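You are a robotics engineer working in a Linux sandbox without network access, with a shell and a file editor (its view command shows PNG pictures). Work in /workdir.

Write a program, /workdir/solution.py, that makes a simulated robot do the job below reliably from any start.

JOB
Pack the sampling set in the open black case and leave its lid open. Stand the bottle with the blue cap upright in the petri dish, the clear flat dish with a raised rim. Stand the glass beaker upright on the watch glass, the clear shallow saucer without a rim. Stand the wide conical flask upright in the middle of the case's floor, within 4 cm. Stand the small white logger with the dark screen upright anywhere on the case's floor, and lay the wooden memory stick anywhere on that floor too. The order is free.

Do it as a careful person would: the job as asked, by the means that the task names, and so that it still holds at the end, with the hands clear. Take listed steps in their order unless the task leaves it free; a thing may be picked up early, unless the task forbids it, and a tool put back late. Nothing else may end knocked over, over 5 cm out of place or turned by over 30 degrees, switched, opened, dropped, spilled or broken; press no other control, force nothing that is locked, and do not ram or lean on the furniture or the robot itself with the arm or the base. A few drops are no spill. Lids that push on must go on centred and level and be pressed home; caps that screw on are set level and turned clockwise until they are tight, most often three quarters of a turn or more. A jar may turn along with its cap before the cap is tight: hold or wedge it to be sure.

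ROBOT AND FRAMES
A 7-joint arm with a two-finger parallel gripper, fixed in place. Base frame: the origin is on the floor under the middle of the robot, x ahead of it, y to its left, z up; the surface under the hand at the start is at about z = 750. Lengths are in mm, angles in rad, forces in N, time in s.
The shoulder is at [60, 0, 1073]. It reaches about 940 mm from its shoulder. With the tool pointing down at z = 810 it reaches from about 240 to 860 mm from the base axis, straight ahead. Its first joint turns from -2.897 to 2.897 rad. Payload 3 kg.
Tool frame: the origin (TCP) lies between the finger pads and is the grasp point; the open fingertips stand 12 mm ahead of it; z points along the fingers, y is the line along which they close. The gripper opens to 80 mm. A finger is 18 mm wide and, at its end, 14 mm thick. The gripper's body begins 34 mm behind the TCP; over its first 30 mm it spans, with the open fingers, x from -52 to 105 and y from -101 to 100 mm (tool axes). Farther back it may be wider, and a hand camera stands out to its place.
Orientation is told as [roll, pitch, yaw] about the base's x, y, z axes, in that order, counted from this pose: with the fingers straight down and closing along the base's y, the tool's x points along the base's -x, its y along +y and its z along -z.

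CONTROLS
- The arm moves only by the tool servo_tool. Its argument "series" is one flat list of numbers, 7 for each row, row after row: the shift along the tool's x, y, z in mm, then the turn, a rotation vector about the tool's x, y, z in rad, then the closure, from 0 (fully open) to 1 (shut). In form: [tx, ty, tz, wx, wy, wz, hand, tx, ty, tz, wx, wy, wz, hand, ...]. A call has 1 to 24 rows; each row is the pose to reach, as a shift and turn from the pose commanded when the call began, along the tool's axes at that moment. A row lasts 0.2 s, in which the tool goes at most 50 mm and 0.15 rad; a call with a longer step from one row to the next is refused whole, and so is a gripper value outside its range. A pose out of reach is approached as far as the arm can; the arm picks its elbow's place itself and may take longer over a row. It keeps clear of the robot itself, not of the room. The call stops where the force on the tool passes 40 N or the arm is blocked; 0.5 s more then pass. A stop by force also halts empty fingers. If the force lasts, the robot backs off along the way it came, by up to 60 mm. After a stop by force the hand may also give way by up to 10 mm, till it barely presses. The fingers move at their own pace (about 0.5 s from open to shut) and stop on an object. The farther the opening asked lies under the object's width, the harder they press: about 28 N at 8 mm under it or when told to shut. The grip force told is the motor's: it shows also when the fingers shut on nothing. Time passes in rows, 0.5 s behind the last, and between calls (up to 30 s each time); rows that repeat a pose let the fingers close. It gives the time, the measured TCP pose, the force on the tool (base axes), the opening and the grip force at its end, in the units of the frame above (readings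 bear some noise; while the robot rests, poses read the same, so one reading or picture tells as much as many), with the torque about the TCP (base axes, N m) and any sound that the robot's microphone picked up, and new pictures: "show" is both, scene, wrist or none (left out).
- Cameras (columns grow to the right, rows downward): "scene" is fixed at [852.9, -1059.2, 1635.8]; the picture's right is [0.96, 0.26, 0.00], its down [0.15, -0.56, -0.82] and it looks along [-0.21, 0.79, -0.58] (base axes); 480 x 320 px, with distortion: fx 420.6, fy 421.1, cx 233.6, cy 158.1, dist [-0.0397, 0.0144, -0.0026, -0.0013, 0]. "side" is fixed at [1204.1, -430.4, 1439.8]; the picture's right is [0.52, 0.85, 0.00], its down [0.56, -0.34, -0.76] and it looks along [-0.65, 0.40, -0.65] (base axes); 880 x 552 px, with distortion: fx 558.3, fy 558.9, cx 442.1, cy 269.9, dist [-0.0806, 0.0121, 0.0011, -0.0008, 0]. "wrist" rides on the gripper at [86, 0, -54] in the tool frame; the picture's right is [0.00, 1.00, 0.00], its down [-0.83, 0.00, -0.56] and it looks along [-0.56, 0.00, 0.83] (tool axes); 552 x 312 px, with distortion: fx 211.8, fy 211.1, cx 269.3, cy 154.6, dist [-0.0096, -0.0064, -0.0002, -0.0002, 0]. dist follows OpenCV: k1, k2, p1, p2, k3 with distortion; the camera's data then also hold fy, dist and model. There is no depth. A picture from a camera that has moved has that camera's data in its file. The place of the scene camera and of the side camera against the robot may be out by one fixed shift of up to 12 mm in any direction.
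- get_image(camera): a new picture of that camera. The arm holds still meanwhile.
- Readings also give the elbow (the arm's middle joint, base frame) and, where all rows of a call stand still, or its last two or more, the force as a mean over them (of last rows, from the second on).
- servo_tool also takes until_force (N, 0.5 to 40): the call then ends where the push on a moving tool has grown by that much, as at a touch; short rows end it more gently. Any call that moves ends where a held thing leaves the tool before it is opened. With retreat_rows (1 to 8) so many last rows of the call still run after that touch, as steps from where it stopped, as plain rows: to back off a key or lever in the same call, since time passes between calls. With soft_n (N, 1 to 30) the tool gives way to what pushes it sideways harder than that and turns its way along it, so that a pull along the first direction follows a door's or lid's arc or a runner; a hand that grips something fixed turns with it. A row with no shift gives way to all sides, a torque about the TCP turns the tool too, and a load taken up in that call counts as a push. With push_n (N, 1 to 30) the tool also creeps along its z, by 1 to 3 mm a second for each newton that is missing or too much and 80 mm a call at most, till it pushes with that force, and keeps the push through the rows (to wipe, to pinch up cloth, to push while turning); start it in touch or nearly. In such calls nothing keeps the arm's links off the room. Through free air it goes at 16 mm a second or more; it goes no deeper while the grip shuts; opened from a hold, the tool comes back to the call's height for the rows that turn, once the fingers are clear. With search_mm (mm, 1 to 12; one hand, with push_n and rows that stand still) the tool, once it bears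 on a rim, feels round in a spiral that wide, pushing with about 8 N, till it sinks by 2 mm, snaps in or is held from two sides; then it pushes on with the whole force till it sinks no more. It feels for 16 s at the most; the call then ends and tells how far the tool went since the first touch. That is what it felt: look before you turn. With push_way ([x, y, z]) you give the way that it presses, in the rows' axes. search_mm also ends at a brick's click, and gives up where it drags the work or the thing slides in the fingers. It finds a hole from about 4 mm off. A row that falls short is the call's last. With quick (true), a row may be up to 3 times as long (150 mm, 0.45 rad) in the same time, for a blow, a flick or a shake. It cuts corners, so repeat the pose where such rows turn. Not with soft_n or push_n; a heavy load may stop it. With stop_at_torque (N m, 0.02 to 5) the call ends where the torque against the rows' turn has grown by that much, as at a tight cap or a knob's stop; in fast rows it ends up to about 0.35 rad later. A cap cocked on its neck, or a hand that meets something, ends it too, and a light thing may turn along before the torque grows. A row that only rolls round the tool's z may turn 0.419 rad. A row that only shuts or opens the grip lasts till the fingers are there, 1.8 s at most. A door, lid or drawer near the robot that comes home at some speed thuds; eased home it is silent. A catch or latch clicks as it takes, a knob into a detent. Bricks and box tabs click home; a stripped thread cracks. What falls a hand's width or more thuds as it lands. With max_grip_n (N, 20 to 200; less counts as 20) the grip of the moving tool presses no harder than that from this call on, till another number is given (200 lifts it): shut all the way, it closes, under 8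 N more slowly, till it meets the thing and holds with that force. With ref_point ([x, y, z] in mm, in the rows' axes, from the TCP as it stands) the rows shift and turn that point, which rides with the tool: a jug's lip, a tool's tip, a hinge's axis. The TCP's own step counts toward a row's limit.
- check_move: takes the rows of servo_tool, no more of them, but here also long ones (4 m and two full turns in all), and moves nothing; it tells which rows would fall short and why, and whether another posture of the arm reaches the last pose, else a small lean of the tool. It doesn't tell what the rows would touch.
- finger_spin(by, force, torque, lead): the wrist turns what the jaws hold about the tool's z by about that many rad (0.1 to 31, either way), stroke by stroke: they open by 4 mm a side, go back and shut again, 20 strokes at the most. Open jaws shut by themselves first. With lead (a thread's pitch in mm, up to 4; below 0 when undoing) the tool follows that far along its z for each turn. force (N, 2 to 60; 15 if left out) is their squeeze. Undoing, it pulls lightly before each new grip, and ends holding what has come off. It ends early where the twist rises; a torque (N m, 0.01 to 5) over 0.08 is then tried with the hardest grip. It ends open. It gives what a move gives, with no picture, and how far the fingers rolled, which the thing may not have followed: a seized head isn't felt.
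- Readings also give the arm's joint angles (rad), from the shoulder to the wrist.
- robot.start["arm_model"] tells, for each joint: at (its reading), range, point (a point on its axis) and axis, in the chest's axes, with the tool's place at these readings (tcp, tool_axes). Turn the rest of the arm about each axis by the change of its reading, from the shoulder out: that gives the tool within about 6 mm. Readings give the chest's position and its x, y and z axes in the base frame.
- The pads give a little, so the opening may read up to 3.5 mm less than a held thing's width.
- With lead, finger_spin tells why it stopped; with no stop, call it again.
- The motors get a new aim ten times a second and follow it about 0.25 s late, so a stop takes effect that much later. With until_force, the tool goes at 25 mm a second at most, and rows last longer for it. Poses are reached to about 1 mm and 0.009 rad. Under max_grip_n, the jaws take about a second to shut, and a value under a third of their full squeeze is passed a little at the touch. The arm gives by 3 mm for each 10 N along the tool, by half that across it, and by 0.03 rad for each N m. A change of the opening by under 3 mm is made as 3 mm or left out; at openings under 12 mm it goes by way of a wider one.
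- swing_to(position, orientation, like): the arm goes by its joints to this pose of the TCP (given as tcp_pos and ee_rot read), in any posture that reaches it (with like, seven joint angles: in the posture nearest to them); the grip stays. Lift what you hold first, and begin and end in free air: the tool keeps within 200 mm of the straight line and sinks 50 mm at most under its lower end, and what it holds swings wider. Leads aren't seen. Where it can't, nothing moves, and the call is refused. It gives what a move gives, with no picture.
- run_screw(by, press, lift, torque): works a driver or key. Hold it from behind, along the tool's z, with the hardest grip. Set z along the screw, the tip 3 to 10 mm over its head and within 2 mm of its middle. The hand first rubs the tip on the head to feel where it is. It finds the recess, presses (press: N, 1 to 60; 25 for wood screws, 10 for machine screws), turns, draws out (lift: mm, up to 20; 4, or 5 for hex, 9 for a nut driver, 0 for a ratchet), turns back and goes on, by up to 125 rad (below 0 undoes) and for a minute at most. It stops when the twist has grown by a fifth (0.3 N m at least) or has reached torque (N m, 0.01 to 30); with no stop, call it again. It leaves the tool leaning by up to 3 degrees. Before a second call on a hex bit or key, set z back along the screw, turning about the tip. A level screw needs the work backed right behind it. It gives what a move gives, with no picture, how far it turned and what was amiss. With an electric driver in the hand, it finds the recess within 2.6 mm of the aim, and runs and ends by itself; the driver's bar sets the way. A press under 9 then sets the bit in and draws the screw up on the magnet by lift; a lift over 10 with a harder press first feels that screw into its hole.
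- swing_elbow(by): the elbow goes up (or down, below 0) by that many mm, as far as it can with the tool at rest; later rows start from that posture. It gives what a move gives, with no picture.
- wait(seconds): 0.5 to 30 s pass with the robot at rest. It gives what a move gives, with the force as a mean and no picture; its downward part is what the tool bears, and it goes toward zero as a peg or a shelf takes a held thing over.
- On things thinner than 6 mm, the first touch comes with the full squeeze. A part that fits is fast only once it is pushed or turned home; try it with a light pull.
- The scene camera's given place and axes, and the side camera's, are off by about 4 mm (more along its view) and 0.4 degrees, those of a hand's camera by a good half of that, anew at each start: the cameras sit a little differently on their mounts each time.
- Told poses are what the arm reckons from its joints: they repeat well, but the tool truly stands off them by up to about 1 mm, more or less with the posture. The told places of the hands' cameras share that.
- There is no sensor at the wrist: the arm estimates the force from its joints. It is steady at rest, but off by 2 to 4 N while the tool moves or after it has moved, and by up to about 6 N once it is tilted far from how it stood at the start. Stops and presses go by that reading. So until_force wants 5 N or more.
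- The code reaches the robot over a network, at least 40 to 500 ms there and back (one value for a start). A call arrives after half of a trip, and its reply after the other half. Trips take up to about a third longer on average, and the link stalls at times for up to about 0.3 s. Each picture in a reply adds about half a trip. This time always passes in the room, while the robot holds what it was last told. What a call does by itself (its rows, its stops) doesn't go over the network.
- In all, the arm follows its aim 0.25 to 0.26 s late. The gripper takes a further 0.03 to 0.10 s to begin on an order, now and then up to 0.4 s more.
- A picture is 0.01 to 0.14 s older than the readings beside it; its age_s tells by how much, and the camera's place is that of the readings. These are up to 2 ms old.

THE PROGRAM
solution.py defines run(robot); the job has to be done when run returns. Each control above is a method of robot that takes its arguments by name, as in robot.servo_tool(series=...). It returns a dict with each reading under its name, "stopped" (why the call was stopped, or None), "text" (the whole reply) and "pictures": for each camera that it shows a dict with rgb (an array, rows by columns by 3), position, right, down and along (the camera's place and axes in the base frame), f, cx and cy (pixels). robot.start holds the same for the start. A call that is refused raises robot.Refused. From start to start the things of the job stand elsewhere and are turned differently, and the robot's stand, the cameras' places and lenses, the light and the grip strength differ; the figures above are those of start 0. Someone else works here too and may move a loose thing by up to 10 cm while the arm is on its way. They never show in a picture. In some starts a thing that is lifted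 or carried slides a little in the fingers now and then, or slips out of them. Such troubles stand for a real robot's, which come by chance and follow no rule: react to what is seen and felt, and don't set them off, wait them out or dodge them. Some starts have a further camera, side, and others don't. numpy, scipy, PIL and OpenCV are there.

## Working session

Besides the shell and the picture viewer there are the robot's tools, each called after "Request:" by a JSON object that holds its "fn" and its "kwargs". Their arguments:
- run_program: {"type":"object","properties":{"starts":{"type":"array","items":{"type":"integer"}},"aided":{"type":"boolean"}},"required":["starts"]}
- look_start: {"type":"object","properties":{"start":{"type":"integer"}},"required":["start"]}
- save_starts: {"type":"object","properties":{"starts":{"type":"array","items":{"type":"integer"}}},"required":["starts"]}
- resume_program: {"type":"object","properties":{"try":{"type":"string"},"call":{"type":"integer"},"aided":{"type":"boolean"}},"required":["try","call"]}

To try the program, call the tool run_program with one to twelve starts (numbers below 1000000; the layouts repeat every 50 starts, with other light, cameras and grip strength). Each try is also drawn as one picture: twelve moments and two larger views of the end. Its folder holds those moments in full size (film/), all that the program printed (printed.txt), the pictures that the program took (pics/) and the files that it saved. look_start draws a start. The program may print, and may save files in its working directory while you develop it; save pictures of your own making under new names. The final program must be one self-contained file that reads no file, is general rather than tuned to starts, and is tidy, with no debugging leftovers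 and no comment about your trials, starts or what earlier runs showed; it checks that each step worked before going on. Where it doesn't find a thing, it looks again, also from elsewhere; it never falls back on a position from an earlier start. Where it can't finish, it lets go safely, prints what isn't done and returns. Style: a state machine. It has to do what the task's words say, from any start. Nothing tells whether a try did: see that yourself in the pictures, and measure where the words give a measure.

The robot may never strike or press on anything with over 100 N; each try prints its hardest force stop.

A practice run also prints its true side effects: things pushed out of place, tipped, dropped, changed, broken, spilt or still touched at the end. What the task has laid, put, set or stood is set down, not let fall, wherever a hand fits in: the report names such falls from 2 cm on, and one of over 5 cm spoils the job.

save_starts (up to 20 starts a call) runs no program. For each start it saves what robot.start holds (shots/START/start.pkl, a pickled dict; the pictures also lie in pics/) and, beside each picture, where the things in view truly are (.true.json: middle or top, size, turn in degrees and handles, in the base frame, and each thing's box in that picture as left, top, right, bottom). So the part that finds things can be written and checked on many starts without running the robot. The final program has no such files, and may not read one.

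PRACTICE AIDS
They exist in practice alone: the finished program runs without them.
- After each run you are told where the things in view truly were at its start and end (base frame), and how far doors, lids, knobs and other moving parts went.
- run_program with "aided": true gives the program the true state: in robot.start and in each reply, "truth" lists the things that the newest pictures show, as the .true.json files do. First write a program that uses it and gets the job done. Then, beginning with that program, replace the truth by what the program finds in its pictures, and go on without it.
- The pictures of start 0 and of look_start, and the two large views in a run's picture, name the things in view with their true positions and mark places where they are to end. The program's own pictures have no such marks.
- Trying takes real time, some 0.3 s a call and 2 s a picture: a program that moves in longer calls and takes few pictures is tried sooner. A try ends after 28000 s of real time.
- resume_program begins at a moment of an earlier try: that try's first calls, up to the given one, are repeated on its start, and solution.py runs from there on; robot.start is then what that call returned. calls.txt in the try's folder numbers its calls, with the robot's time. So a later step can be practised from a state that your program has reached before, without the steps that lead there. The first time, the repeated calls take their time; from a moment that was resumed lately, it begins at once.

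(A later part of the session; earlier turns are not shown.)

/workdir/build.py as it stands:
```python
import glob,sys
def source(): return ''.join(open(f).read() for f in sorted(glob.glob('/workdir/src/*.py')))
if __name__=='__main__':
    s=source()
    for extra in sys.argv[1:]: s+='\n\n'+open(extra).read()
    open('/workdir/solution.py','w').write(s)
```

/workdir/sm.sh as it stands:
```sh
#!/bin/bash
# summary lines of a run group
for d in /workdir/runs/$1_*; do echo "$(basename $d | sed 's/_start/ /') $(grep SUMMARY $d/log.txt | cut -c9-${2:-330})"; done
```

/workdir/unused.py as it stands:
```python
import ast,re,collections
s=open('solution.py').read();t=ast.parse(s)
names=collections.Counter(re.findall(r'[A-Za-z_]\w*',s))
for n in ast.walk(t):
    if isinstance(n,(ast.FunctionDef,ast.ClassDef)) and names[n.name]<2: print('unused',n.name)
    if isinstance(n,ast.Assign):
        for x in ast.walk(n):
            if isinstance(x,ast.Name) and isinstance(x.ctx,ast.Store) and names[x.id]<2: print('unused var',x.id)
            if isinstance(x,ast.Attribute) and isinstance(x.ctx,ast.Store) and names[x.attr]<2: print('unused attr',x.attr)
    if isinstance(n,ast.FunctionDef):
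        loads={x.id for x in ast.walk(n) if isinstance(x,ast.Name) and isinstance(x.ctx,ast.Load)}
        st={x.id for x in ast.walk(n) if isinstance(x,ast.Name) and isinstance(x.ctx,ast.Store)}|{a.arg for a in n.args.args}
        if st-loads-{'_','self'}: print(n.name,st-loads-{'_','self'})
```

Request:
{"fn": "run_program", "kwargs": {"starts": [312,313,314,315,317,318,319,320,321,322,323,324], "aided": true}}

```text
start 312: the program ran to its end; ended at 421 s after 251 calls; force stops 0; side effects: none; picture: runs/032_start312/film.png
truly, at the start (base frame, mm): wooden memory stick middle [394.0, 724.0, 851.0], turned -74.0 degrees; tool case top [624.0, 295.0, 754.0], turned 175.0 degrees; room logger middle [619.0, 717.0, 884.0], turned 15.0 degrees; water bottle middle [387.0, 137.0, 818.0], turned 115.0 degrees; petri dish middle [707.0, 219.0, 761.0], turned -95.0 degrees; lab beaker middle [316.0, 330.0, 797.0], turned -131.0 degrees; watch glass middle [528.0, 235.0, 759.0], turned -95.0 degrees; conical flask middle [418.0, -94.0, 822.0], turned -60.0 degrees; cap middle [387.0, 137.0, 879.0], turned 115.0 degrees; ctrl key middle [236.0, 522.0, 771.0], slid to -0.0 (shut 0.0, open 3.0); fn key middle [260.0, 522.0, 771.0], slid to -0.0 (shut 0.0, open 3.0); shift key middle [236.0, 541.0, 771.0], slid to -0.0 (shut 0.0, open 3.0); alt key middle [284.0, 523.0, 771.0], slid to -0.0 (shut 0.0, open 3.0); backslash key middle [257.0, 541.0, 771.0], slid to -0.0 (shut 0.0, open 3.0); letter z key middle [276.0, 542.0, 771.0], slid to -0.0 (shut 0.0, open 3.0); caps key middle [240.0, 560.0, 771.0], slid to -0.0 (shut 0.0, open 3.0)
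truly, at the end (base frame, mm): wooden memory stick middle [548.0, 353.0, 759.0], turned 131.0 degrees; tool case top [624.0, 299.0, 754.0], turned 176.0 degrees; room logger middle [535.0, 385.0, 792.0], turned 40.0 degrees; water bottle middle [710.0, 225.0, 826.0], turned -24.0 degrees; petri dish middle [709.0, 225.0, 761.0], turned -94.0 degrees; lab beaker middle [528.0, 239.0, 811.0], turned -34.0 degrees; watch glass middle [529.0, 238.0, 759.0], turned -94.0 degrees; conical flask middle [597.0, 302.0, 826.0], turned -49.0 degrees; logger key middle [535.0, 385.0, 831.0], slid to -0.0 (shut 0.0, open 2.0); black box lid middle [683.0, 337.0, 796.0], turned -90.0 degrees; pad zero key middle [600.0, 530.0, 771.0], slid to -0.0 (shut 0.0, open 3.0); right key middle [564.0, 529.0, 771.0], slid to -0.0 (shut 0.0, open 3.0); pad dot key middle [628.0, 531.0, 771.0], slid to -0.0 (shut 0.0, open 3.0); cap middle [710.0, 225.0, 886.0], turned -24.0 degrees; down key middle [545.0, 529.0, 771.0], slid to -0.0 (shut 0.0, open 3.0); left key middle [526.0, 528.0, 771.0], slid to -0.0 (shut 0.0, open 3.0)
truly, parts that move: ctrl key slides from 0 (shut) to 3 (open) mm: -0 at the start, -0 to -0 on the way, -0 at the end; fn key slides from 0 (shut) to 3 (open) mm: -0 at the start, -0 to -0 on the way, -0 at the end; shift key slides from 0 (shut) to 3 (open) mm: -0 at the start, -0 to -0 on the way, -0 at the end; alt key slides from 0 (shut) to 3 (open) mm: -0 at the start, -0 to -0 on the way, -0 at the end; backslash key slides from 0 (shut) to 3 (open) mm: -0 at the start, -0 to -0 on the way, -0 at the end; letter z key slides from 0 (shut) to 3 (open) mm: -0 at the start, -0 to -0 on the way, -0 at the end; caps key slides from 0 (shut) to 3 (open) mm: -0 at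 the start, -0 to -0 on the way, -0 at the end; tool case lid turns from 0 (shut) to 100 (open) degrees: 100 at the start, 100 to 100 on the way, 100 at the end
All five things are packed.

start 313: the program ran to its end; ended at 210 s after 129 calls; force stops 0; side effects: none; picture: runs/032_start313/film.png
truly, at the start (base frame, mm): wooden memory stick middle [449.0, 728.0, 851.0], turned 13.0 degrees; tool case top [650.0, 220.0, 754.0], turned -90.0 degrees; room logger middle [695.0, 660.0, 884.0], turned -139.0 degrees; water bottle middle [368.0, 128.0, 818.0], turned -28.0 degrees; petri dish middle [718.0, 310.0, 761.0], turned 0.0 degrees; lab beaker middle [412.0, 293.0, 797.0], turned -106.0 degrees; watch glass middle [718.0, 130.0, 759.0], turned 0.0 degrees; conical flask middle [595.0, -80.0, 822.0], turned -37.0 degrees; chromatograph standby key middle [42.0, 393.0, 1163.0], slid to -0.0 (shut 0.0, open 2.0); chromatograph plus key middle [28.0, 393.0, 974.0], slid to -0.0 (shut 0.0, open 2.0); chromatograph cool key middle [16.0, 393.0, 1163.0], slid to -0.0 (shut 0.0, open 2.0); chromatograph stop key middle [-8.0, 393.0, 1163.0], slid to -0.0 (shut 0.0, open 2.0); chromatograph minus key middle [-18.0, 393.0, 974.0], slid to -0.0 (shut 0.0, open 2.0); chromatograph start key middle [-32.0, 393.0, 1163.0], slid to -0.0 (shut 0.0, open 2.0); ctrl key middle [286.0, 472.0, 771.0], slid to -0.0 (shut 0.0, open 3.0); shift key middle [286.0, 491.0, 771.0], slid to -0.0 (shut 0.0, open 3.0)
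truly, at the end (base frame, mm): wooden memory stick middle [586.0, 300.0, 759.0], turned 45.0 degrees; tool case top [650.0, 220.0, 754.0], turned -90.0 degrees; room logger middle [603.0, 140.0, 792.0], turned 105.0 degrees; water bottle middle [716.0, 309.0, 826.0], turned 138.0 degrees; petri dish middle [718.0, 310.0, 761.0], turned 0.0 degrees; lab beaker middle [719.0, 129.0, 811.0], turned 134.0 degrees; watch glass middle [718.0, 130.0, 759.0], turned 0.0 degrees; conical flask middle [651.0, 221.0, 826.0], turned 38.0 degrees; logger key middle [603.0, 140.0, 831.0], slid to -0.0 (shut 0.0, open 2.0); cap middle [716.0, 309.0, 886.0], turned 138.0 degrees; tool case lid middle [788.0, 220.0, 933.0], turned to 100.0 degrees (shut 0.0, open 100.0); tool case middle [650.0, 220.0, 770.0], turned -90.0 degrees; small black box middle [802.0, 268.0, 792.0], turned -90.0 degrees; black box lid middle [814.0, 268.0, 793.0], turned -90.0 degrees; second ctrl key middle [548.0, 478.0, 771.0], slid to -0.0 (shut 0.0, open 3.0); left key middle [576.0, 478.0, 771.0], slid to -0.0 (shut 0.0, open 3.0)
truly, parts that move: chromatograph standby key slides from 0 (shut) to 2 (open) mm: -0 at the start, -0 to -0 on the way, -0 at the end; chromatograph plus key slides from 0 (shut) to 2 (open) mm: -0 at the start, -0 to -0 on the way, -0 at the end; chromatograph cool key slides from 0 (shut) to 2 (open) mm: -0 at the start, -0 to -0 on the way, -0 at the end; chromatograph stop key slides from 0 (shut) to 2 (open) mm: -0 at the start, -0 to -0 on the way, -0 at the end; chromatograph minus key slides from 0 (shut) to 2 (open) mm: -0 at the start, -0 to -0 on the way, -0 at the end; chromatograph start key slides from 0 (shut) to 2 (open) mm: -0 at the start, -0 to -0 on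 the way, -0 at the end; ctrl key slides from 0 (shut) to 3 (open) mm: -0 at the start, -0 to -0 on the way, -0 at the end; shift key slides from 0 (shut) to 3 (open) mm: -0 at the start, -0 to -0 on the way, -0 at the end
All five things are packed.

start 314: the program ran to its end; ended at 241 s after 139 calls; force stops 0; side effects: none; picture: runs/032_start314/film.png
truly, at the start (base frame, mm): wooden memory stick middle [451.0, 664.0, 851.0], turned -43.0 degrees; tool case top [693.0, 81.0, 754.0], turned -60.0 degrees; room logger middle [663.0, 660.0, 884.0], turned -95.0 degrees; water bottle middle [382.0, 129.0, 818.0], turned -28.0 degrees; petri dish middle [706.0, 193.0, 761.0], turned 30.0 degrees; lab beaker middle [446.0, 262.0, 797.0], turned 155.0 degrees; watch glass middle [797.0, 38.0, 759.0], turned 30.0 degrees; conical flask middle [389.0, 6.0, 822.0], turned 9.0 degrees; cap middle [382.0, 129.0, 879.0], turned -28.0 degrees; space key middle [405.0, 474.0, 771.0], slid to -0.0 (shut 0.0, open 3.0); alt key middle [334.0, 473.0, 771.0], slid to -0.0 (shut 0.0, open 3.0); fn key middle [310.0, 472.0, 771.0], slid to -0.0 (shut 0.0, open 3.0); ctrl key middle [286.0, 472.0, 771.0], slid to -0.0 (shut 0.0, open 3.0); second alt key middle [476.0, 476.0, 771.0], slid to -0.0 (shut 0.0, open 3.0)
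truly, at the end (base frame, mm): wooden memory stick middle [687.0, 1.0, 759.0], turned -104.0 degrees; tool case top [693.0, 81.0, 754.0], turned -60.0 degrees; room logger middle [599.0, 118.0, 792.0], turned -30.0 degrees; water bottle middle [704.0, 194.0, 826.0], turned 153.0 degrees; petri dish middle [706.0, 193.0, 761.0], turned 30.0 degrees; lab beaker middle [796.0, 38.0, 811.0], turned 0.0 degrees; watch glass middle [797.0, 38.0, 759.0], turned 30.0 degrees; conical flask middle [695.0, 80.0, 826.0], turned -66.0 degrees; logger key middle [599.0, 118.0, 831.0], slid to -0.0 (shut 0.0, open 2.0); cap middle [704.0, 194.0, 886.0], turned 153.0 degrees; tool case lid middle [812.0, 151.0, 933.0], turned to 100.0 degrees (shut 0.0, open 100.0); tool case middle [693.0, 81.0, 770.0], turned -60.0 degrees; 10 mm spanner middle [778.0, 211.0, 832.0], turned 119.0 degrees; small black box middle [797.0, 271.0, 792.0], turned -86.0 degrees; black box lid middle [813.0, 272.0, 794.0], turned -86.0 degrees; vial cap middle [900.0, 204.0, 782.0], turned 0.0 degrees
truly, parts that move: space key slides from 0 (shut) to 3 (open) mm: -0 at the start, -0 to -0 on the way, -0 at the end; alt key slides from 0 (shut) to 3 (open) mm: -0 at the start, -0 to -0 on the way, -0 at the end; fn key slides from 0 (shut) to 3 (open) mm: -0 at the start, -0 to -0 on the way, -0 at the end; ctrl key slides from 0 (shut) to 3 (open) mm: -0 at the start, -0 to -0 on the way, -0 at the end; second alt key slides from 0 (shut) to 3 (open) mm: -0 at the start, -0 to -0 on the way, -0 at the end; tool case lid turns from 0 (shut) to 100 (open) degrees: 100 at the start, 100 to 100 on the way, 100 at the end; sys key slides from 0 (shut) to 3 (open) mm: -0 at the start, -0 to -0 on the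 way, -0 at the end; menu key slides from 0 (shut) to 3 (open) mm: -0 at the start, -0 to -0 on the way, -0 at the end
All five things are packed.

start 315: the program ran to its end; ended at 276 s after 139 calls; force stops 0; side effects: none; picture: runs/032_start315/film.png
truly, at the start (base frame, mm): wooden memory stick middle [862.0, 131.0, 851.0], turned -50.0 degrees; tool case top [612.0, -276.0, 754.0], turned -179.0 degrees; room logger middle [969.0, 16.0, 884.0], turned 126.0 degrees; water bottle middle [375.0, -110.0, 818.0], turned -2.0 degrees; petri dish middle [704.0, -342.0, 761.0], turned -89.0 degrees; lab beaker middle [478.0, 40.0, 797.0], turned -127.0 degrees; watch glass middle [524.0, -346.0, 759.0], turned -89.0 degrees; conical flask middle [345.0, -373.0, 822.0], turned 34.0 degrees; cap middle [375.0, -110.0, 879.0], turned -2.0 degrees; space key middle [622.0, 120.0, 771.0], slid to -0.0 (shut 0.0, open 3.0); alt key middle [570.0, 169.0, 771.0], slid to -0.0 (shut 0.0, open 3.0); second alt key middle [673.0, 70.0, 771.0], slid to -0.0 (shut 0.0, open 3.0); fn key middle [553.0, 185.0, 771.0], slid to -0.0 (shut 0.0, open 3.0); letter b key middle [633.0, 135.0, 771.0], slid to -0.0 (shut 0.0, open 3.0); letter v key middle [620.0, 148.0, 771.0], slid to -0.0 (shut 0.0, open 3.0); letter n key middle [647.0, 122.0, 771.0], slid to -0.0 (shut 0.0, open 3.0)
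truly, at the end (base frame, mm): wooden memory stick middle [691.0, -226.0, 759.0], turned 16.0 degrees; tool case top [612.0, -276.0, 754.0], turned -179.0 degrees; room logger middle [514.0, -230.0, 792.0], turned -89.0 degrees; water bottle middle [702.0, -341.0, 826.0], turned 149.0 degrees; petri dish middle [704.0, -342.0, 761.0], turned -89.0 degrees; lab beaker middle [522.0, -347.0, 811.0], turned 45.0 degrees; watch glass middle [524.0, -346.0, 759.0], turned -89.0 degrees; conical flask middle [612.0, -277.0, 826.0], turned 35.0 degrees; cap middle [702.0, -341.0, 886.0], turned 149.0 degrees; logger key middle [514.0, -230.0, 831.0], slid to -0.0 (shut 0.0, open 2.0); tool case lid middle [615.0, -414.0, 933.0], turned to 100.0 degrees (shut 0.0, open 100.0); tool case middle [612.0, -276.0, 770.0], turned -179.0 degrees; right key middle [773.0, -24.0, 771.0], slid to -0.0 (shut 0.0, open 3.0); down key middle [759.0, -11.0, 771.0], slid to -0.0 (shut 0.0, open 3.0); pad zero key middle [799.0, -49.0, 771.0], slid to -0.0 (shut 0.0, open 3.0); left key middle [745.0, 2.0, 771.0], slid to -0.0 (shut 0.0, open 3.0)
truly, parts that move: space key slides from 0 (shut) to 3 (open) mm: -0 at the start, -0 to -0 on the way, -0 at the end; alt key slides from 0 (shut) to 3 (open) mm: -0 at the start, -0 to -0 on the way, -0 at the end; second alt key slides from 0 (shut) to 3 (open) mm: -0 at the start, -0 to -0 on the way, -0 at the end; fn key slides from 0 (shut) to 3 (open) mm: -0 at the start, -0 to -0 on the way, -0 at the end; letter b key slides from 0 (shut) to 3 (open) mm: -0 at the start, -0 to -0 on the way, -0 at the end; letter v key slides from 0 (shut) to 3 (open) mm: -0 at the start, -0 to -0 on the way, -0 at the end; letter n key slides from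 0 (shut) to 3 (open) mm: -0 at the start, -0 to -0 on the way, -0 at the end; tool case lid turns from 0 (shut) to 100 (open) degrees: 100 at the start, 100 to 100 on the way, 100 at the end
All five things are packed.

start 317: the program ran to its end; ended at 384 s after 189 calls; force stops 0; side effects: none; picture: runs/032_start317/film.png
truly, at the start (base frame, mm): wooden memory stick middle [413.0, 623.0, 851.0], turned -128.0 degrees; tool case top [641.0, 150.0, 754.0], turned 91.0 degrees; room logger middle [664.0, 620.0, 884.0], turned -174.0 degrees; water bottle middle [414.0, 76.0, 818.0], turned 29.0 degrees; petri dish middle [575.0, 58.0, 761.0], turned -179.0 degrees; lab beaker middle [350.0, 250.0, 797.0], turned -162.0 degrees; watch glass middle [571.0, 238.0, 759.0], turned -179.0 degrees; conical flask middle [490.0, -211.0, 822.0], turned -141.0 degrees; cap middle [414.0, 76.0, 879.0], turned 29.0 degrees; tool case lid middle [503.0, 147.0, 933.0], turned to 100.0 degrees (shut 0.0, open 100.0)
truly, at the end (base frame, mm): wooden memory stick middle [691.0, 70.0, 759.0], turned -149.0 degrees; tool case top [641.0, 150.0, 754.0], turned 91.0 degrees; room logger middle [659.0, 54.0, 792.0], turned -59.0 degrees; water bottle middle [576.0, 58.0, 826.0], turned -134.0 degrees; petri dish middle [575.0, 58.0, 761.0], turned -179.0 degrees; lab beaker middle [572.0, 237.0, 811.0], turned 137.0 degrees; watch glass middle [571.0, 238.0, 759.0], turned -179.0 degrees; conical flask middle [619.0, 150.0, 826.0], turned -79.0 degrees; cap middle [576.0, 58.0, 886.0], turned -134.0 degrees; logger key middle [659.0, 54.0, 831.0], slid to -0.0 (shut 0.0, open 2.0); black box lid middle [703.0, 214.0, 789.0], turned -85.0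 degrees; tool case lid middle [503.0, 147.0, 933.0], turned to 100.0 degrees (shut 0.0, open 100.0); small black box middle [702.0, 215.0, 777.0], turned -85.0 degrees; vial cap middle [850.0, 154.0, 782.0], turned 0.0 degrees; vial cap middle [850.0, 197.0, 782.0], turned 0.0 degrees; tool case middle [641.0, 150.0, 770.0], turned 91.0 degrees
truly, parts that move: tool case lid turns from 0 (shut) to 100 (open) degrees: 100 at the start, 100 to 100 on the way, 100 at the end; chromatograph standby key slides from 0 (shut) to 2 (open) mm: -0 at the start, -0 to -0 on the way, -0 at the end; second alt key slides from 0 (shut) to 3 (open) mm: -0 at the start, -0 to -0 on the way, -0 at the end; sys key slides from 0 (shut) to 3 (open) mm: -0 at the start, -0 to -0 on the way, -0 at the end; space key slides from 0 (shut) to 3 (open) mm: -0 at the start, -0 to -0 on the way, -0 at the end; menu key slides from 0 (shut) to 3 (open) mm: -0 at the start, -0 to -0 on the way, -0 at the end; comma key slides from 0 (shut) to 3 (open) mm: -0 at the start, -0 to -0 on the way, -0 at the end; letter m key slides from 0 (shut) to 3 (open) mm: -0 at the start, -0 to -0 on the way, -0 at the end
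All five things are packed.

start 318: the program ran to its end; ended at 324 s after 156 calls; force stops 0; side effects: none; picture: runs/032_start318/film.png
truly, at the start (base frame, mm): wooden memory stick middle [407.0, 619.0, 851.0], turned -177.0 degrees; tool case top [648.0, 205.0, 754.0], turned 1.0 degrees; room logger middle [663.0, 672.0, 884.0], turned -12.0 degrees; water bottle middle [399.0, 34.0, 818.0], turned 3.0 degrees; petri dish middle [556.0, 271.0, 761.0], turned 91.0 degrees; lab beaker middle [379.0, 207.0, 797.0], turned 62.0 degrees; watch glass middle [740.0, 274.0, 760.0], turned 87.0 degrees; conical flask middle [559.0, -189.0, 822.0], turned -132.0 degrees; cap middle [399.0, 34.0, 879.0], turned 3.0 degrees; tool case middle [648.0, 205.0, 770.0], turned 1.0 degrees; small black box middle [751.0, 204.0, 801.0], turned -94.0 degrees; tool case lid middle [644.0, 343.0, 933.0], turned to 100.0 degrees (shut 0.0, open 100.0)
truly, at the end (base frame, mm): wooden memory stick middle [570.0, 155.0, 759.0], turned -148.0 degrees; tool case top [648.0, 205.0, 754.0], turned 2.0 degrees; room logger middle [650.0, 125.0, 792.0], turned -29.0 degrees; water bottle middle [554.0, 271.0, 826.0], turned -70.0 degrees; petri dish middle [556.0, 271.0, 761.0], turned 92.0 degrees; lab beaker middle [741.0, 281.0, 811.0], turned -31.0 degrees; watch glass middle [742.0, 281.0, 759.0], turned 103.0 degrees; conical flask middle [650.0, 212.0, 826.0], turned -116.0 degrees; logger key middle [650.0, 125.0, 831.0], slid to -0.0 (shut 0.0, open 2.0); cap middle [554.0, 271.0, 886.0], turned -70.0 degrees; tool case lid middle [644.0, 343.0, 933.0], turned to 100.0 degrees (shut 0.0, open 100.0); small black box middle [754.0, 165.0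, 796.0], turned -88.0 degrees; black box lid middle [770.0, 166.0, 798.0], turned -88.0 degrees; tool case middle [648.0, 205.0, 770.0], turned 2.0 degrees; vial cap middle [850.0, 154.0, 782.0], turned 0.0 degrees; vial cap middle [850.0, 197.0, 782.0], turned 0.0 degrees
truly, parts that move: tool case lid turns from 0 (shut) to 100 (open) degrees: 100 at the start, 100 to 100 on the way, 100 at the end; space key slides from 0 (shut) to 3 (open) mm: -0 at the start, -0 to -0 on the way, -0 at the end; second alt key slides from 0 (shut) to 3 (open) mm: -0 at the start, -0 to -0 on the way, -0 at the end; sys key slides from 0 (shut) to 3 (open) mm: -0 at the start, -0 to -0 on the way, -0 at the end; menu key slides from 0 (shut) to 3 (open) mm: -0 at the start, -0 to -0 on the way, -0 at the end; letter m key slides from 0 (shut) to 3 (open) mm: -0 at the start, -0 to -0 on the way, -0 at the end; logger key slides from 0 (shut) to 2 (open) mm: -0 at the start, -0 to -0 on the way, -0 at the end; monitor screen turns from 0 (shut) to 14 (open) degrees: -0 at the start, -0.1 to -0 on the way, -0.1 at the end
All five things are packed.

start 319: the program ran to its end; ended at 233 s after 136 calls; force stops 0; side effects: none; picture: runs/032_start319/film.png
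truly, at the start (base frame, mm): wooden memory stick middle [802.0, 209.0, 851.0], turned -23.0 degrees; tool case top [547.0, -379.0, 754.0], turned 45.0 degrees; room logger middle [962.0, 54.0, 884.0], turned 142.0 degrees; water bottle middle [446.0, -78.0, 818.0], turned 136.0 degrees; petri dish middle [436.0, -395.0, 761.0], turned 135.0 degrees; lab beaker middle [542.0, -41.0, 797.0], turned -34.0 degrees; watch glass middle [563.0, -267.0, 759.0], turned 135.0 degrees; conical flask middle [306.0, -462.0, 822.0], turned 60.0 degrees; tool case lid middle [450.0, -281.0, 933.0], turned to 100.0 degrees (shut 0.0, open 100.0); cap middle [446.0, -78.0, 879.0], turned 136.0 degrees; 10 mm spanner middle [399.0, -303.0, 753.0], turned -125.0 degrees; tool case middle [547.0, -379.0, 770.0], turned 45.0 degrees
truly, at the end (base frame, mm): wooden memory stick middle [536.0, -482.0, 759.0], turned -30.0 degrees; tool case top [547.0, -379.0, 754.0], turned 45.0 degrees; room logger middle [638.0, -358.0, 792.0], turned -120.0 degrees; water bottle middle [437.0, -396.0, 826.0], turned 61.0 degrees; petri dish middle [436.0, -395.0, 761.0], turned 135.0 degrees; lab beaker middle [564.0, -266.0, 811.0], turned -105.0 degrees; watch glass middle [563.0, -267.0, 759.0], turned 135.0 degrees; conical flask middle [548.0, -380.0, 826.0], turned 90.0 degrees; logger key middle [638.0, -358.0, 831.0], slid to -0.0 (shut 0.0, open 2.0); cap middle [437.0, -396.0, 886.0], turned 61.0 degrees; tool case lid middle [450.0, -281.0, 933.0], turned to 100.0 degrees (shut 0.0, open 100.0); tool case middle [547.0, -379.0, 770.0], turned 45.0 degrees; black box lid middle [775.0, -308.0, 815.0], turned -136.0 degrees; vial cap middle [781.0, -421.0, 782.0], turned -45.0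 degrees; small black box middle [763.0, -295.0, 813.0], turned -138.0 degrees; sample vial middle [781.0, -421.0, 768.0], turned -45.0 degrees
truly, parts that move: tool case lid turns from 0 (shut) to 100 (open) degrees: 100 at the start, 100 to 100 on the way, 100 at the end; space key slides from 0 (shut) to 3 (open) mm: -0 at the start, -0 to -0 on the way, -0 at the end; alt key slides from 0 (shut) to 3 (open) mm: -0 at the start, -0 to -0 on the way, -0 at the end; second alt key slides from 0 (shut) to 3 (open) mm: -0 at the start, -0 to -0 on the way, -0 at the end; fn key slides from 0 (shut) to 3 (open) mm: -0 at the start, -0 to -0 on the way, -0 at the end; letter b key slides from 0 (shut) to 3 (open) mm: -0 at the start, -0 to -0 on the way, -0 at the end; letter v key slides from 0 (shut) to 3 (open) mm: -0 at the start, -0 to -0 on the way, -0 at the end; logger key slides from 0 (shut) to 2 (open) mm: -0 at the start, -0 to -0 on the way, -0 at the end
All five things are packed.

start 320: the program ran to its end; ended at 352 s after 163 calls; force stops 0; side effects: none; picture: runs/032_start320/film.png
truly, at the start (base frame, mm): wooden memory stick middle [341.0, 678.0, 851.0], turned -154.0 degrees; tool case top [602.0, 214.0, 754.0], turned -177.0 degrees; room logger middle [608.0, 689.0, 884.0], turned 15.0 degrees; water bottle middle [280.0, 186.0, 818.0], turned -75.0 degrees; petri dish middle [695.0, 151.0, 761.0], turned -87.0 degrees; lab beaker middle [323.0, 294.0, 797.0], turned -157.0 degrees; watch glass middle [516.0, 141.0, 759.0], turned -87.0 degrees; conical flask middle [461.0, -111.0, 822.0], turned -156.0 degrees; tool case lid middle [609.0, 76.0, 933.0], turned to 100.0 degrees (shut 0.0, open 100.0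); cap middle [280.0, 186.0, 879.0], turned -75.0 degrees; 10 mm spanner middle [662.0, 59.0, 753.0], turned 11.0 degrees
truly, at the end (base frame, mm): wooden memory stick middle [505.0, 273.0, 759.0], turned -87.0 degrees; tool case top [602.0, 214.0, 754.0], turned -177.0 degrees; room logger middle [599.0, 294.0, 792.0], turned -12.0 degrees; water bottle middle [697.0, 150.0, 826.0], turned 3.0 degrees; petri dish middle [696.0, 149.0, 761.0], turned -86.0 degrees; lab beaker middle [516.0, 142.0, 811.0], turned -88.0 degrees; watch glass middle [516.0, 141.0, 759.0], turned -87.0 degrees; conical flask middle [572.0, 226.0, 826.0], turned -123.0 degrees; logger key middle [599.0, 294.0, 831.0], slid to -0.0 (shut 0.0, open 2.0); small black box middle [666.0, 258.0, 797.0], turned -115.0 degrees; cap middle [697.0, 150.0, 886.0], turned 3.0 degrees; black box lid middle [677.0, 253.0, 799.0], turned -115.0 degrees; tool case lid middle [609.0, 76.0, 933.0], turned to 100.0 degrees (shut 0.0, open 100.0); tool case middle [602.0, 214.0, 770.0], turned -177.0 degrees; pad zero key middle [550.0, 480.0, 771.0], slid to -0.0 (shut 0.0, open 3.0); pad dot key middle [578.0, 481.0, 771.0], slid to -0.0 (shut 0.0, open 3.0)
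truly, parts that move: tool case lid turns from 0 (shut) to 100 (open) degrees: 100 at the start, 100 to 100 on the way, 100 at the end; second alt key slides from 0 (shut) to 3 (open) mm: -0 at the start, -0 to -0 on the way, -0 at the end; sys key slides from 0 (shut) to 3 (open) mm: -0 at the start, -0 to -0 on the way, -0 at the end; space key slides from 0 (shut) to 3 (open) mm: -0 at the start, -0 to -0 on the way, -0 at the end; menu key slides from 0 (shut) to 3 (open) mm: -0 at the start, -0 to -0 on the way, -0 at the end; second ctrl key slides from 0 (shut) to 3 (open) mm: -0 at the start, -0 to -0 on the way, -0 at the end; right key slides from 0 (shut) to 3 (open) mm: -0 at the start, -0 to -0 on the way, -0 at the end; pad zero key slides from 0 (shut) to 3 (open) mm: -0 at the start, -0 to -0 on the way, -0 at the end
All five things are packed.

start 321: the program ran to its end; ended at 226 s after 135 calls; force stops 0; side effects: none; picture: runs/032_start321/film.png
truly, at the start (base frame, mm): wooden memory stick middle [749.0, 275.0, 851.0], turned 162.0 degrees; tool case top [589.0, -255.0, 754.0], turned 138.0 degrees; room logger middle [912.0, 106.0, 884.0], turned 35.0 degrees; water bottle middle [367.0, -144.0, 818.0], turned 64.0 degrees; petri dish middle [611.0, -366.0, 761.0], turned -132.0 degrees; lab beaker middle [478.0, -31.0, 797.0], turned 35.0 degrees; watch glass middle [477.0, -246.0, 759.0], turned -132.0 degrees; conical flask middle [339.0, -349.0, 822.0], turned -134.0 degrees; cap middle [367.0, -144.0, 879.0], turned 64.0 degrees; tool case lid middle [497.0, -358.0, 933.0], turned to 100.0 degrees (shut 0.0, open 100.0); tool case middle [589.0, -255.0, 770.0], turned 138.0 degrees; small black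 box middle [700.0, -279.0, 815.0], turned -134.0 degrees; black box lid middle [714.0, -293.0, 817.0], turned -134.0 degrees; sys key middle [655.0, 89.0, 771.0], slid to -0.0 (shut 0.0, open 3.0); second alt key middle [638.0, 106.0, 771.0], slid to -0.0 (shut 0.0, open 3.0); menu key middle [672.0, 73.0, 771.0], slid to -0.0 (shut 0.0, open 3.0)
truly, at the end (base frame, mm): wooden memory stick middle [583.0, -166.0, 759.0], turned 78.0 degrees; tool case top [589.0, -255.0, 754.0], turned 138.0 degrees; room logger middle [528.0, -181.0, 792.0], turned 138.0 degrees; water bottle middle [613.0, -365.0, 826.0], turned 37.0 degrees; petri dish middle [611.0, -366.0, 761.0], turned -132.0 degrees; lab beaker middle [477.0, -248.0, 811.0], turned 108.0 degrees; watch glass middle [477.0, -246.0, 759.0], turned -132.0 degrees; conical flask middle [589.0, -256.0, 826.0], turned 4.0 degrees; logger key middle [528.0, -181.0, 831.0], slid to -0.0 (shut 0.0, open 2.0); small black box middle [700.0, -279.0, 815.0], turned -134.0 degrees; cap middle [613.0, -365.0, 886.0], turned 37.0 degrees; black box lid middle [714.0, -293.0, 817.0], turned -134.0 degrees; tool case lid middle [497.0, -358.0, 933.0], turned to 100.0 degrees (shut 0.0, open 100.0); tool case middle [589.0, -255.0, 770.0], turned 138.0 degrees; pad zero key middle [763.0, -14.0, 771.0], slid to -0.0 (shut 0.0, open 3.0); pad dot key middle [784.0, -34.0, 771.0], slid to -0.0 (shut 0.0, open 3.0)
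truly, parts that move: tool case lid turns from 0 (shut) to 100 (open) degrees: 100 at the start, 100 to 100 on the way, 100 at the end; sys key slides from 0 (shut) to 3 (open) mm: -0 at the start, -0 to -0 on the way, -0 at the end; second alt key slides from 0 (shut) to 3 (open) mm: -0 at the start, -0 to -0 on the way, -0 at the end; menu key slides from 0 (shut) to 3 (open) mm: -0 at the start, -0 to -0 on the way, -0 at the end; space key slides from 0 (shut) to 3 (open) mm: -0 at the start, -0 to -0 on the way, -0 at the end; second ctrl key slides from 0 (shut) to 3 (open) mm: -0 at the start, -0 to -0 on the way, -0 at the end; monitor screen turns from 0 (shut) to 14 (open) degrees: -0 at the start, -0 to -0 on the way, -0 at the end; prt key slides from 0 (shut) to 3 (open) mm: -0 at the start, -0 to -0 on the way, -0 at the end
All five things are packed.

start 322: the program ran to its end; ended at 213 s after 134 calls; force stops 0; side effects: none; picture: runs/032_start322/film.png
truly, at the start (base frame, mm): wooden memory stick middle [443.0, 564.0, 851.0], turned 137.0 degrees; tool case top [705.0, 63.0, 754.0], turned 168.0 degrees; room logger middle [713.0, 622.0, 884.0], turned -12.0 degrees; water bottle middle [475.0, -6.0, 818.0], turned -51.0 degrees; petri dish middle [778.0, -23.0, 761.0], turned -102.0 degrees; lab beaker middle [362.0, 204.0, 797.0], turned 152.0 degrees; watch glass middle [603.0, 16.0, 759.0], turned -102.0 degrees; conical flask middle [371.0, -131.0, 822.0], turned -28.0 degrees; cap middle [475.0, -6.0, 879.0], turned -51.0 degrees; second alt key middle [476.0, 376.0, 771.0], slid to -0.0 (shut 0.0, open 3.0); space key middle [405.0, 374.0, 771.0], slid to -0.0 (shut 0.0, open 3.0); sys key middle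 [500.0, 376.0, 771.0], slid to -0.0 (shut 0.0, open 3.0); menu key middle [524.0, 377.0, 771.0], slid to -0.0 (shut 0.0, open 3.0); letter m key middle [440.0, 394.0, 771.0], slid to -0.0 (shut 0.0, open 3.0); comma key middle [459.0, 395.0, 771.0], slid to -0.0 (shut 0.0, open 3.0); letter n key middle [421.0, 394.0, 771.0], slid to -0.0 (shut 0.0, open 3.0)
truly, at the end (base frame, mm): wooden memory stick middle [659.0, 138.0, 759.0], turned 107.0 degrees; tool case top [705.0, 63.0, 754.0], turned 168.0 degrees; room logger middle [601.0, 102.0, 792.0], turned 77.0 degrees; water bottle middle [779.0, -24.0, 826.0], turned -94.0 degrees; petri dish middle [778.0, -23.0, 761.0], turned -102.0 degrees; lab beaker middle [603.0, 17.0, 811.0], turned -115.0 degrees; watch glass middle [602.0, 16.0, 759.0], turned -102.0 degrees; conical flask middle [697.0, 65.0, 826.0], turned 94.0 degrees; small black box middle [783.0, 133.0, 821.0], turned -86.0 degrees; logger key middle [601.0, 102.0, 831.0], slid to -0.0 (shut 0.0, open 2.0); black box lid middle [799.0, 133.0, 824.0], turned -86.0 degrees; cap middle [779.0, -24.0, 886.0], turned -94.0 degrees; tool case lid middle [676.0, -72.0, 933.0], turned to 100.0 degrees (shut 0.0, open 100.0); tool case middle [705.0, 63.0, 770.0], turned 168.0 degrees; vial cap middle [900.0, 147.0, 782.0], turned 0.0 degrees; vial cap middle [900.0, 104.0, 782.0], turned 0.0 degrees
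truly, parts that move: second alt key slides from 0 (shut) to 3 (open) mm: -0 at the start, -0 to -0 on the way, -0 at the end; space key slides from 0 (shut) to 3 (open) mm: -0 at the start, -0 to -0 on the way, -0 at the end; sys key slides from 0 (shut) to 3 (open) mm: -0 at the start, -0 to -0 on the way, -0 at the end; menu key slides from 0 (shut) to 3 (open) mm: -0 at the start, -0 to -0 on the way, -0 at the end; letter m key slides from 0 (shut) to 3 (open) mm: -0 at the start, -0 to -0 on the way, -0 at the end; comma key slides from 0 (shut) to 3 (open) mm: -0 at the start, -0 to -0 on the way, -0 at the end; letter n key slides from 0 (shut) to 3 (open) mm: -0 at the start, -0 to -0 on the way, -0 at the end; tool case lid turns from 0 (shut) to 100 (open) degrees: 100 at the start, 100 to 100 on the way, 100 at the end
All five things are packed.

start 323: the program ran to its end; ended at 213 s after 135 calls; force stops 0; side effects: none; picture: runs/032_start323/film.png
truly, at the start (base frame, mm): wooden memory stick middle [346.0, 650.0, 851.0], turned 137.0 degrees; tool case top [550.0, 220.0, 754.0], turned -90.0 degrees; room logger middle [613.0, 722.0, 884.0], turned -12.0 degrees; water bottle middle [299.0, 219.0, 818.0], turned 58.0 degrees; petri dish middle [618.0, 310.0, 761.0], turned 0.0 degrees; lab beaker middle [257.0, 324.0, 797.0], turned -13.0 degrees; watch glass middle [618.0, 130.0, 759.0], turned 0.0 degrees; conical flask middle [401.0, -44.0, 822.0], turned -89.0 degrees; space key middle [305.0, 474.0, 771.0], slid to -0.0 (shut 0.0, open 3.0); letter n key middle [321.0, 494.0, 771.0], slid to -0.0 (shut 0.0, open 3.0); letter b key middle [302.0, 493.0, 771.0], slid to -0.0 (shut 0.0, open 3.0); letter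 m key middle [340.0, 494.0, 771.0], slid to -0.0 (shut 0.0, open 3.0); letter v key middle [283.0, 493.0, 771.0], slid to -0.0 (shut 0.0, open 3.0); letter h key middle [311.0, 512.0, 771.0], slid to -0.0 (shut 0.0, open 3.0); comma key middle [359.0, 495.0, 771.0], slid to -0.0 (shut 0.0, open 3.0); letter j key middle [330.0, 513.0, 771.0], slid to -0.0 (shut 0.0, open 3.0)
truly, at the end (base frame, mm): wooden memory stick middle [503.0, 300.0, 759.0], turned 120.0 degrees; tool case top [550.0, 220.0, 754.0], turned -90.0 degrees; room logger middle [519.0, 123.0, 792.0], turned 0.0 degrees; water bottle middle [618.0, 307.0, 826.0], turned -137.0 degrees; petri dish middle [618.0, 310.0, 761.0], turned 0.0 degrees; lab beaker middle [620.0, 130.0, 811.0], turned -164.0 degrees; watch glass middle [618.0, 130.0, 759.0], turned 0.0 degrees; conical flask middle [543.0, 217.0, 826.0], turned -59.0 degrees; cap middle [618.0, 307.0, 886.0], turned -137.0 degrees; logger key middle [519.0, 123.0, 831.0], slid to -0.0 (shut 0.0, open 2.0); tool case lid middle [688.0, 220.0, 933.0], turned to 100.0 degrees (shut 0.0, open 100.0); tool case middle [550.0, 220.0, 770.0], turned -90.0 degrees; 10 mm spanner middle [690.0, 274.0, 842.0], turned 92.0 degrees; small black box middle [702.0, 268.0, 792.0], turned -90.0 degrees; second ctrl key middle [448.0, 478.0, 771.0], slid to -0.0 (shut 0.0, open 3.0); left key middle [476.0, 478.0, 771.0], slid to -0.0 (shut 0.0, open 3.0)
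truly, parts that move: space key slides from 0 (shut) to 3 (open) mm: -0 at the start, -0 to -0 on the way, -0 at the end; letter n key slides from 0 (shut) to 3 (open) mm: -0 at the start, -0 to -0 on the way, -0 at the end; letter b key slides from 0 (shut) to 3 (open) mm: -0 at the start, -0 to -0 on the way, -0 at the end; letter m key slides from 0 (shut) to 3 (open) mm: -0 at the start, -0 to -0 on the way, -0 at the end; letter v key slides from 0 (shut) to 3 (open) mm: -0 at the start, -0 to -0 on the way, -0 at the end; letter h key slides from 0 (shut) to 3 (open) mm: -0 at the start, -0 to -0 on the way, -0 at the end; comma key slides from 0 (shut) to 3 (open) mm: -0 at the start, -0 to -0 on the way, -0 at the end; letter j key slides from 0 (shut) to 3 (open) mm: -0 at the start, -0 to -0 on the way, -0 at the end
All five things are packed.

start 324: the program ran to its end; ended at 243 s after 133 calls; force stops 0; side effects: none; picture: runs/032_start324/film.png
truly, at the start (base frame, mm): wooden memory stick middle [695.0, -385.0, 851.0], turned -164.0 degrees; tool case top [270.0, -550.0, 754.0], turned -180.0 degrees; room logger middle [739.0, -605.0, 884.0], turned -82.0 degrees; water bottle middle [185.0, -266.0, 818.0], turned -3.0 degrees; petri dish middle [360.0, -618.0, 761.0], turned -90.0 degrees; lab beaker middle [214.0, -367.0, 797.0], turned -97.0 degrees; watch glass middle [180.0, -618.0, 759.0], turned -90.0 degrees; conical flask middle [60.0, -550.0, 822.0], turned 72.0 degrees; tool case lid middle [270.0, -688.0, 933.0], turned to 100.0 degrees (shut 0.0, open 100.0); cap middle [185.0, -266.0, 879.0], turned -3.0 degrees; 10 mm spanner middle [324.0, -690.0, 842.0], turned 2.0 degrees; tool case middle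 [270.0, -550.0, 770.0], turned -180.0 degrees; small black box middle [318.0, -702.0, 792.0], turned -180.0 degrees; black box lid middle [318.0, -714.0, 793.0], turned -180.0 degrees
truly, at the end (base frame, mm): wooden memory stick middle [349.0, -502.0, 759.0], turned -151.0 degrees; tool case top [270.0, -550.0, 754.0], turned -180.0 degrees; room logger middle [190.0, -487.0, 792.0], turned 165.0 degrees; water bottle middle [359.0, -616.0, 826.0], turned 148.0 degrees; petri dish middle [360.0, -618.0, 761.0], turned -90.0 degrees; lab beaker middle [178.0, -620.0, 811.0], turned 58.0 degrees; watch glass middle [180.0, -618.0, 759.0], turned -90.0 degrees; conical flask middle [269.0, -548.0, 826.0], turned 118.0 degrees; logger key middle [190.0, -487.0, 831.0], slid to -0.0 (shut 0.0, open 2.0); cap middle [359.0, -616.0, 886.0], turned 148.0 degrees; tool case lid middle [270.0, -688.0, 933.0], turned to 100.0 degrees (shut 0.0, open 100.0); tool case middle [270.0, -550.0, 770.0], turned -180.0 degrees; 10 mm spanner middle [324.0, -691.0, 842.0], turned 2.0 degrees; small black box middle [318.0, -702.0, 792.0], turned -180.0 degrees; black box lid middle [318.0, -714.0, 793.0], turned -180.0 degrees; second ctrl key middle [527.0, -448.0, 771.0], slid to -0.0 (shut 0.0, open 3.0)
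truly, parts that move: tool case lid turns from 0 (shut) to 100 (open) degrees: 100 at the start, 100 to 100 on the way, 100 at the end; space key slides from 0 (shut) to 3 (open) mm: -0 at the start, -0 to -0 on the way, -0 at the end; second alt key slides from 0 (shut) to 3 (open) mm: -0 at the start, -0 to -0 on the way, -0 at the end; sys key slides from 0 (shut) to 3 (open) mm: -0 at the start, -0 to -0 on the way, -0 at the end; letter m key slides from 0 (shut) to 3 (open) mm: -0 at the start, -0 to -0 on the way, -0 at the end; letter n key slides from 0 (shut) to 3 (open) mm: -0 at the start, -0 to -0 on the way, -0 at the end; menu key slides from 0 (shut) to 3 (open) mm: -0 at the start, -0 to -0 on the way, -0 at the end; pad zero key slides from 0 (shut) to 3 (open) mm: -0 at the start, -0 to -0 on the way, -0 at the end
All five things are packed.
```

```bash
cd /workdir && ./sm.sh 032 300
```

```text
032 312 woo log bea1 bot1 fla27 679s calls252 push_box box; moved tool case 4 tNone @push_box box; moved petri dish 5 t0 @push_box box; moved tool case body 4 t0 @push_box box; moved tool case lid 6 tNone @push_box box; stop@hoist logger:stopped in row 6: the held thing left the tool; the commande; 
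032 313 woo log bea1 bot2 fla1 356s calls130 
032 314 woo log bea1 bot2 fla2 391s calls140 slide@aim stick [-0.  0. -0.] true[ 0.4 -0.6 -7. ]
032 315 woo log bea2 bot2 fla1 441s calls140 
032 317 woo log bea1 bot1 fla22 579s calls190 push_box box; stop@hoist beaker:stopped in row 6: the held thing left the tool; the commande; recover beaker; relocate beaker; moved lab beaker 51 t0 @approach beaker; relocate beaker
032 318 woo log bea1 bot2 fla7 495s calls157 moved watch glass 1 t0 @grasp box; shift box; moved watch glass 6 t0 @shift box; release box; relocate box; moved small black box 4 t84 @set_down stick
032 319 woo log bea1 bot1 fla1 396s calls137 
032 320 woo log bea1 bot1 fla32 557s calls164 shift box; release box; relocate box; moved wooden memory stick 42 t0 @approach stick; relocate stick
032 321 woo log bea2 bot2 fla1 365s calls136 
032 322 woo log bea1 bot1 fla8 357s calls135 
032 323 woo log bea2 bot3 fla8 372s calls136 
032 324 woo log bea3 bot2 fla2 388s calls134 
```

```bash
cd /workdir && python build.py && wc solution.py && python unused.py; grep -n "truth\|open(\|pickle\|imwrite\|debug\|DEBUG" solution.py | head -30; grep -n "print(" solution.py; grep -n SUMMARY -A5 runs/032_start312/log.txt | cut -c1-400 | head -30
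```

```text
  2359  14136 118116 solution.py
unlike_inside {'middle'}
1677:    box, berths = Footprint(world.box), flask_berths(world)
1694:    box, (x, y, _) = Footprint(world.box), world.in_case([home[:3]])[0]
1721:    box, (berth, lack) = Footprint(world.box), crowded_berth(world)
1959:                world.spots[BOX] = Footprint(world.box).spot
2058:                print(f"The step '{state.__name__}' failed: {error!r}")
2080:        if not Footprint(self.world.box).on_side:
2327:        print("Not done: " + ", ".join(left) if left else "All five things are packed.")
425:SUMMARY woo log bea1 bot1 fla27 679s calls252 push_box box; moved tool case 4 tNone @push_box box; moved petri dish 5 t0 @push_box box; moved tool case body 4 t0 @push_box box; moved tool case lid 6 tNone @push_box box; stop@hoist logger:stopped in row 6: the held thing left the tool; the commande; recover logger; relocate logger; stop@hoist beaker:stopped in row 5: the held thing left the too
```

```bash
cd /workdir && sed -n 1,80p solution.py; ls runs | tail -20
```

```text
"""Packs the sampling set into the open case.

Things are found by fitting their outlines to the cameras' pictures, moves are planned against a model of the room,
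and the state machine at the end of the file (Packer) checks each step by sight and touch before it goes on.
"""
from collections import Counter, namedtuple
from copy import copy

import cv2
import numpy as np
from scipy.ndimage import median_filter
from scipy.sparse.csgraph import dijkstra
from scipy.spatial.transform import Rotation


# ---------------------------------------------------------------- geometry

UP = np.array([0.0, 0.0, 1.0])
TOOL_DOWN = np.diag([-1.0, 1.0, -1.0])


def turn(axis, angle):
    """Rotation matrices about the x (0), y (1) or z (2) axis."""
    angle = np.asarray(angle, float)
    i, j = (axis + 1) % 3, (axis + 2) % 3
    m = np.zeros(angle.shape + (3, 3))
    m[..., axis, axis] = 1
    m[..., i, i] = m[..., j, j] = np.cos(angle)
    m[..., j, i] = np.sin(angle)
    m[..., i, j] = -m[..., j, i]
    return m


def pose(rot=np.eye(3), at=(0, 0, 0)):
    """Homogeneous transforms from rotations and positions, broadcast against each other."""
    rot, at = np.asarray(rot, float), np.asarray(at, float)
    m = np.zeros(np.broadcast_shapes(rot.shape[:-2], at.shape[:-1]) + (4, 4))
    m[..., :3, :3], m[..., :3, 3], m[..., 3, 3] = rot, at, 1
    return m


def flat_pose(x, y, z, yaw=0.0):
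    return pose(turn(2, yaw), np.stack(np.broadcast_arrays(x, y, z), -1))


def inverse(m):
    rot = np.swapaxes(m[..., :3, :3], -1, -2)
    return pose(rot, -(rot @ m[..., :3, 3:])[..., 0])


def apply(m, points):
    """Points (n, 3) carried by transforms (..., 4, 4)."""
    return np.asarray(points, float) @ np.swapaxes(m[..., :3, :3], -1, -2) + m[..., None, :3, 3]


def moved(m, shift):
    """The poses shifted along the base axes."""
    return pose(m[..., :3, :3], m[..., :3, 3] + shift)


def unit(vectors):
    return vectors / (np.linalg.norm(vectors, axis=-1, keepdims=True) + 1e-9)


def yaw_of(m):
    return np.arctan2(m[..., 1, 0], m[..., 0, 0])


def wrapped(angle):
    return (angle + np.pi) % (2 * np.pi) - np.pi


def rotvec(rot):
    return Rotation.from_matrix(rot.reshape(-1, 3, 3)).as_rotvec().reshape(rot.shape[:-1])


def from_rotvec(w):
    w = np.asarray(w, float)
    return Rotation.from_rotvec(w.reshape(-1, 3)).as_matrix().reshape(w.shape + (3,))

030_start299
030_start300
031_start301
031_start302
031_start307
031_start311
031_start316
031_start399
032_start312
032_start313
032_start314
032_start315
032_start317
032_start318
032_start319
032_start320
032_start321
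032_start322
032_start323
032_start324
```

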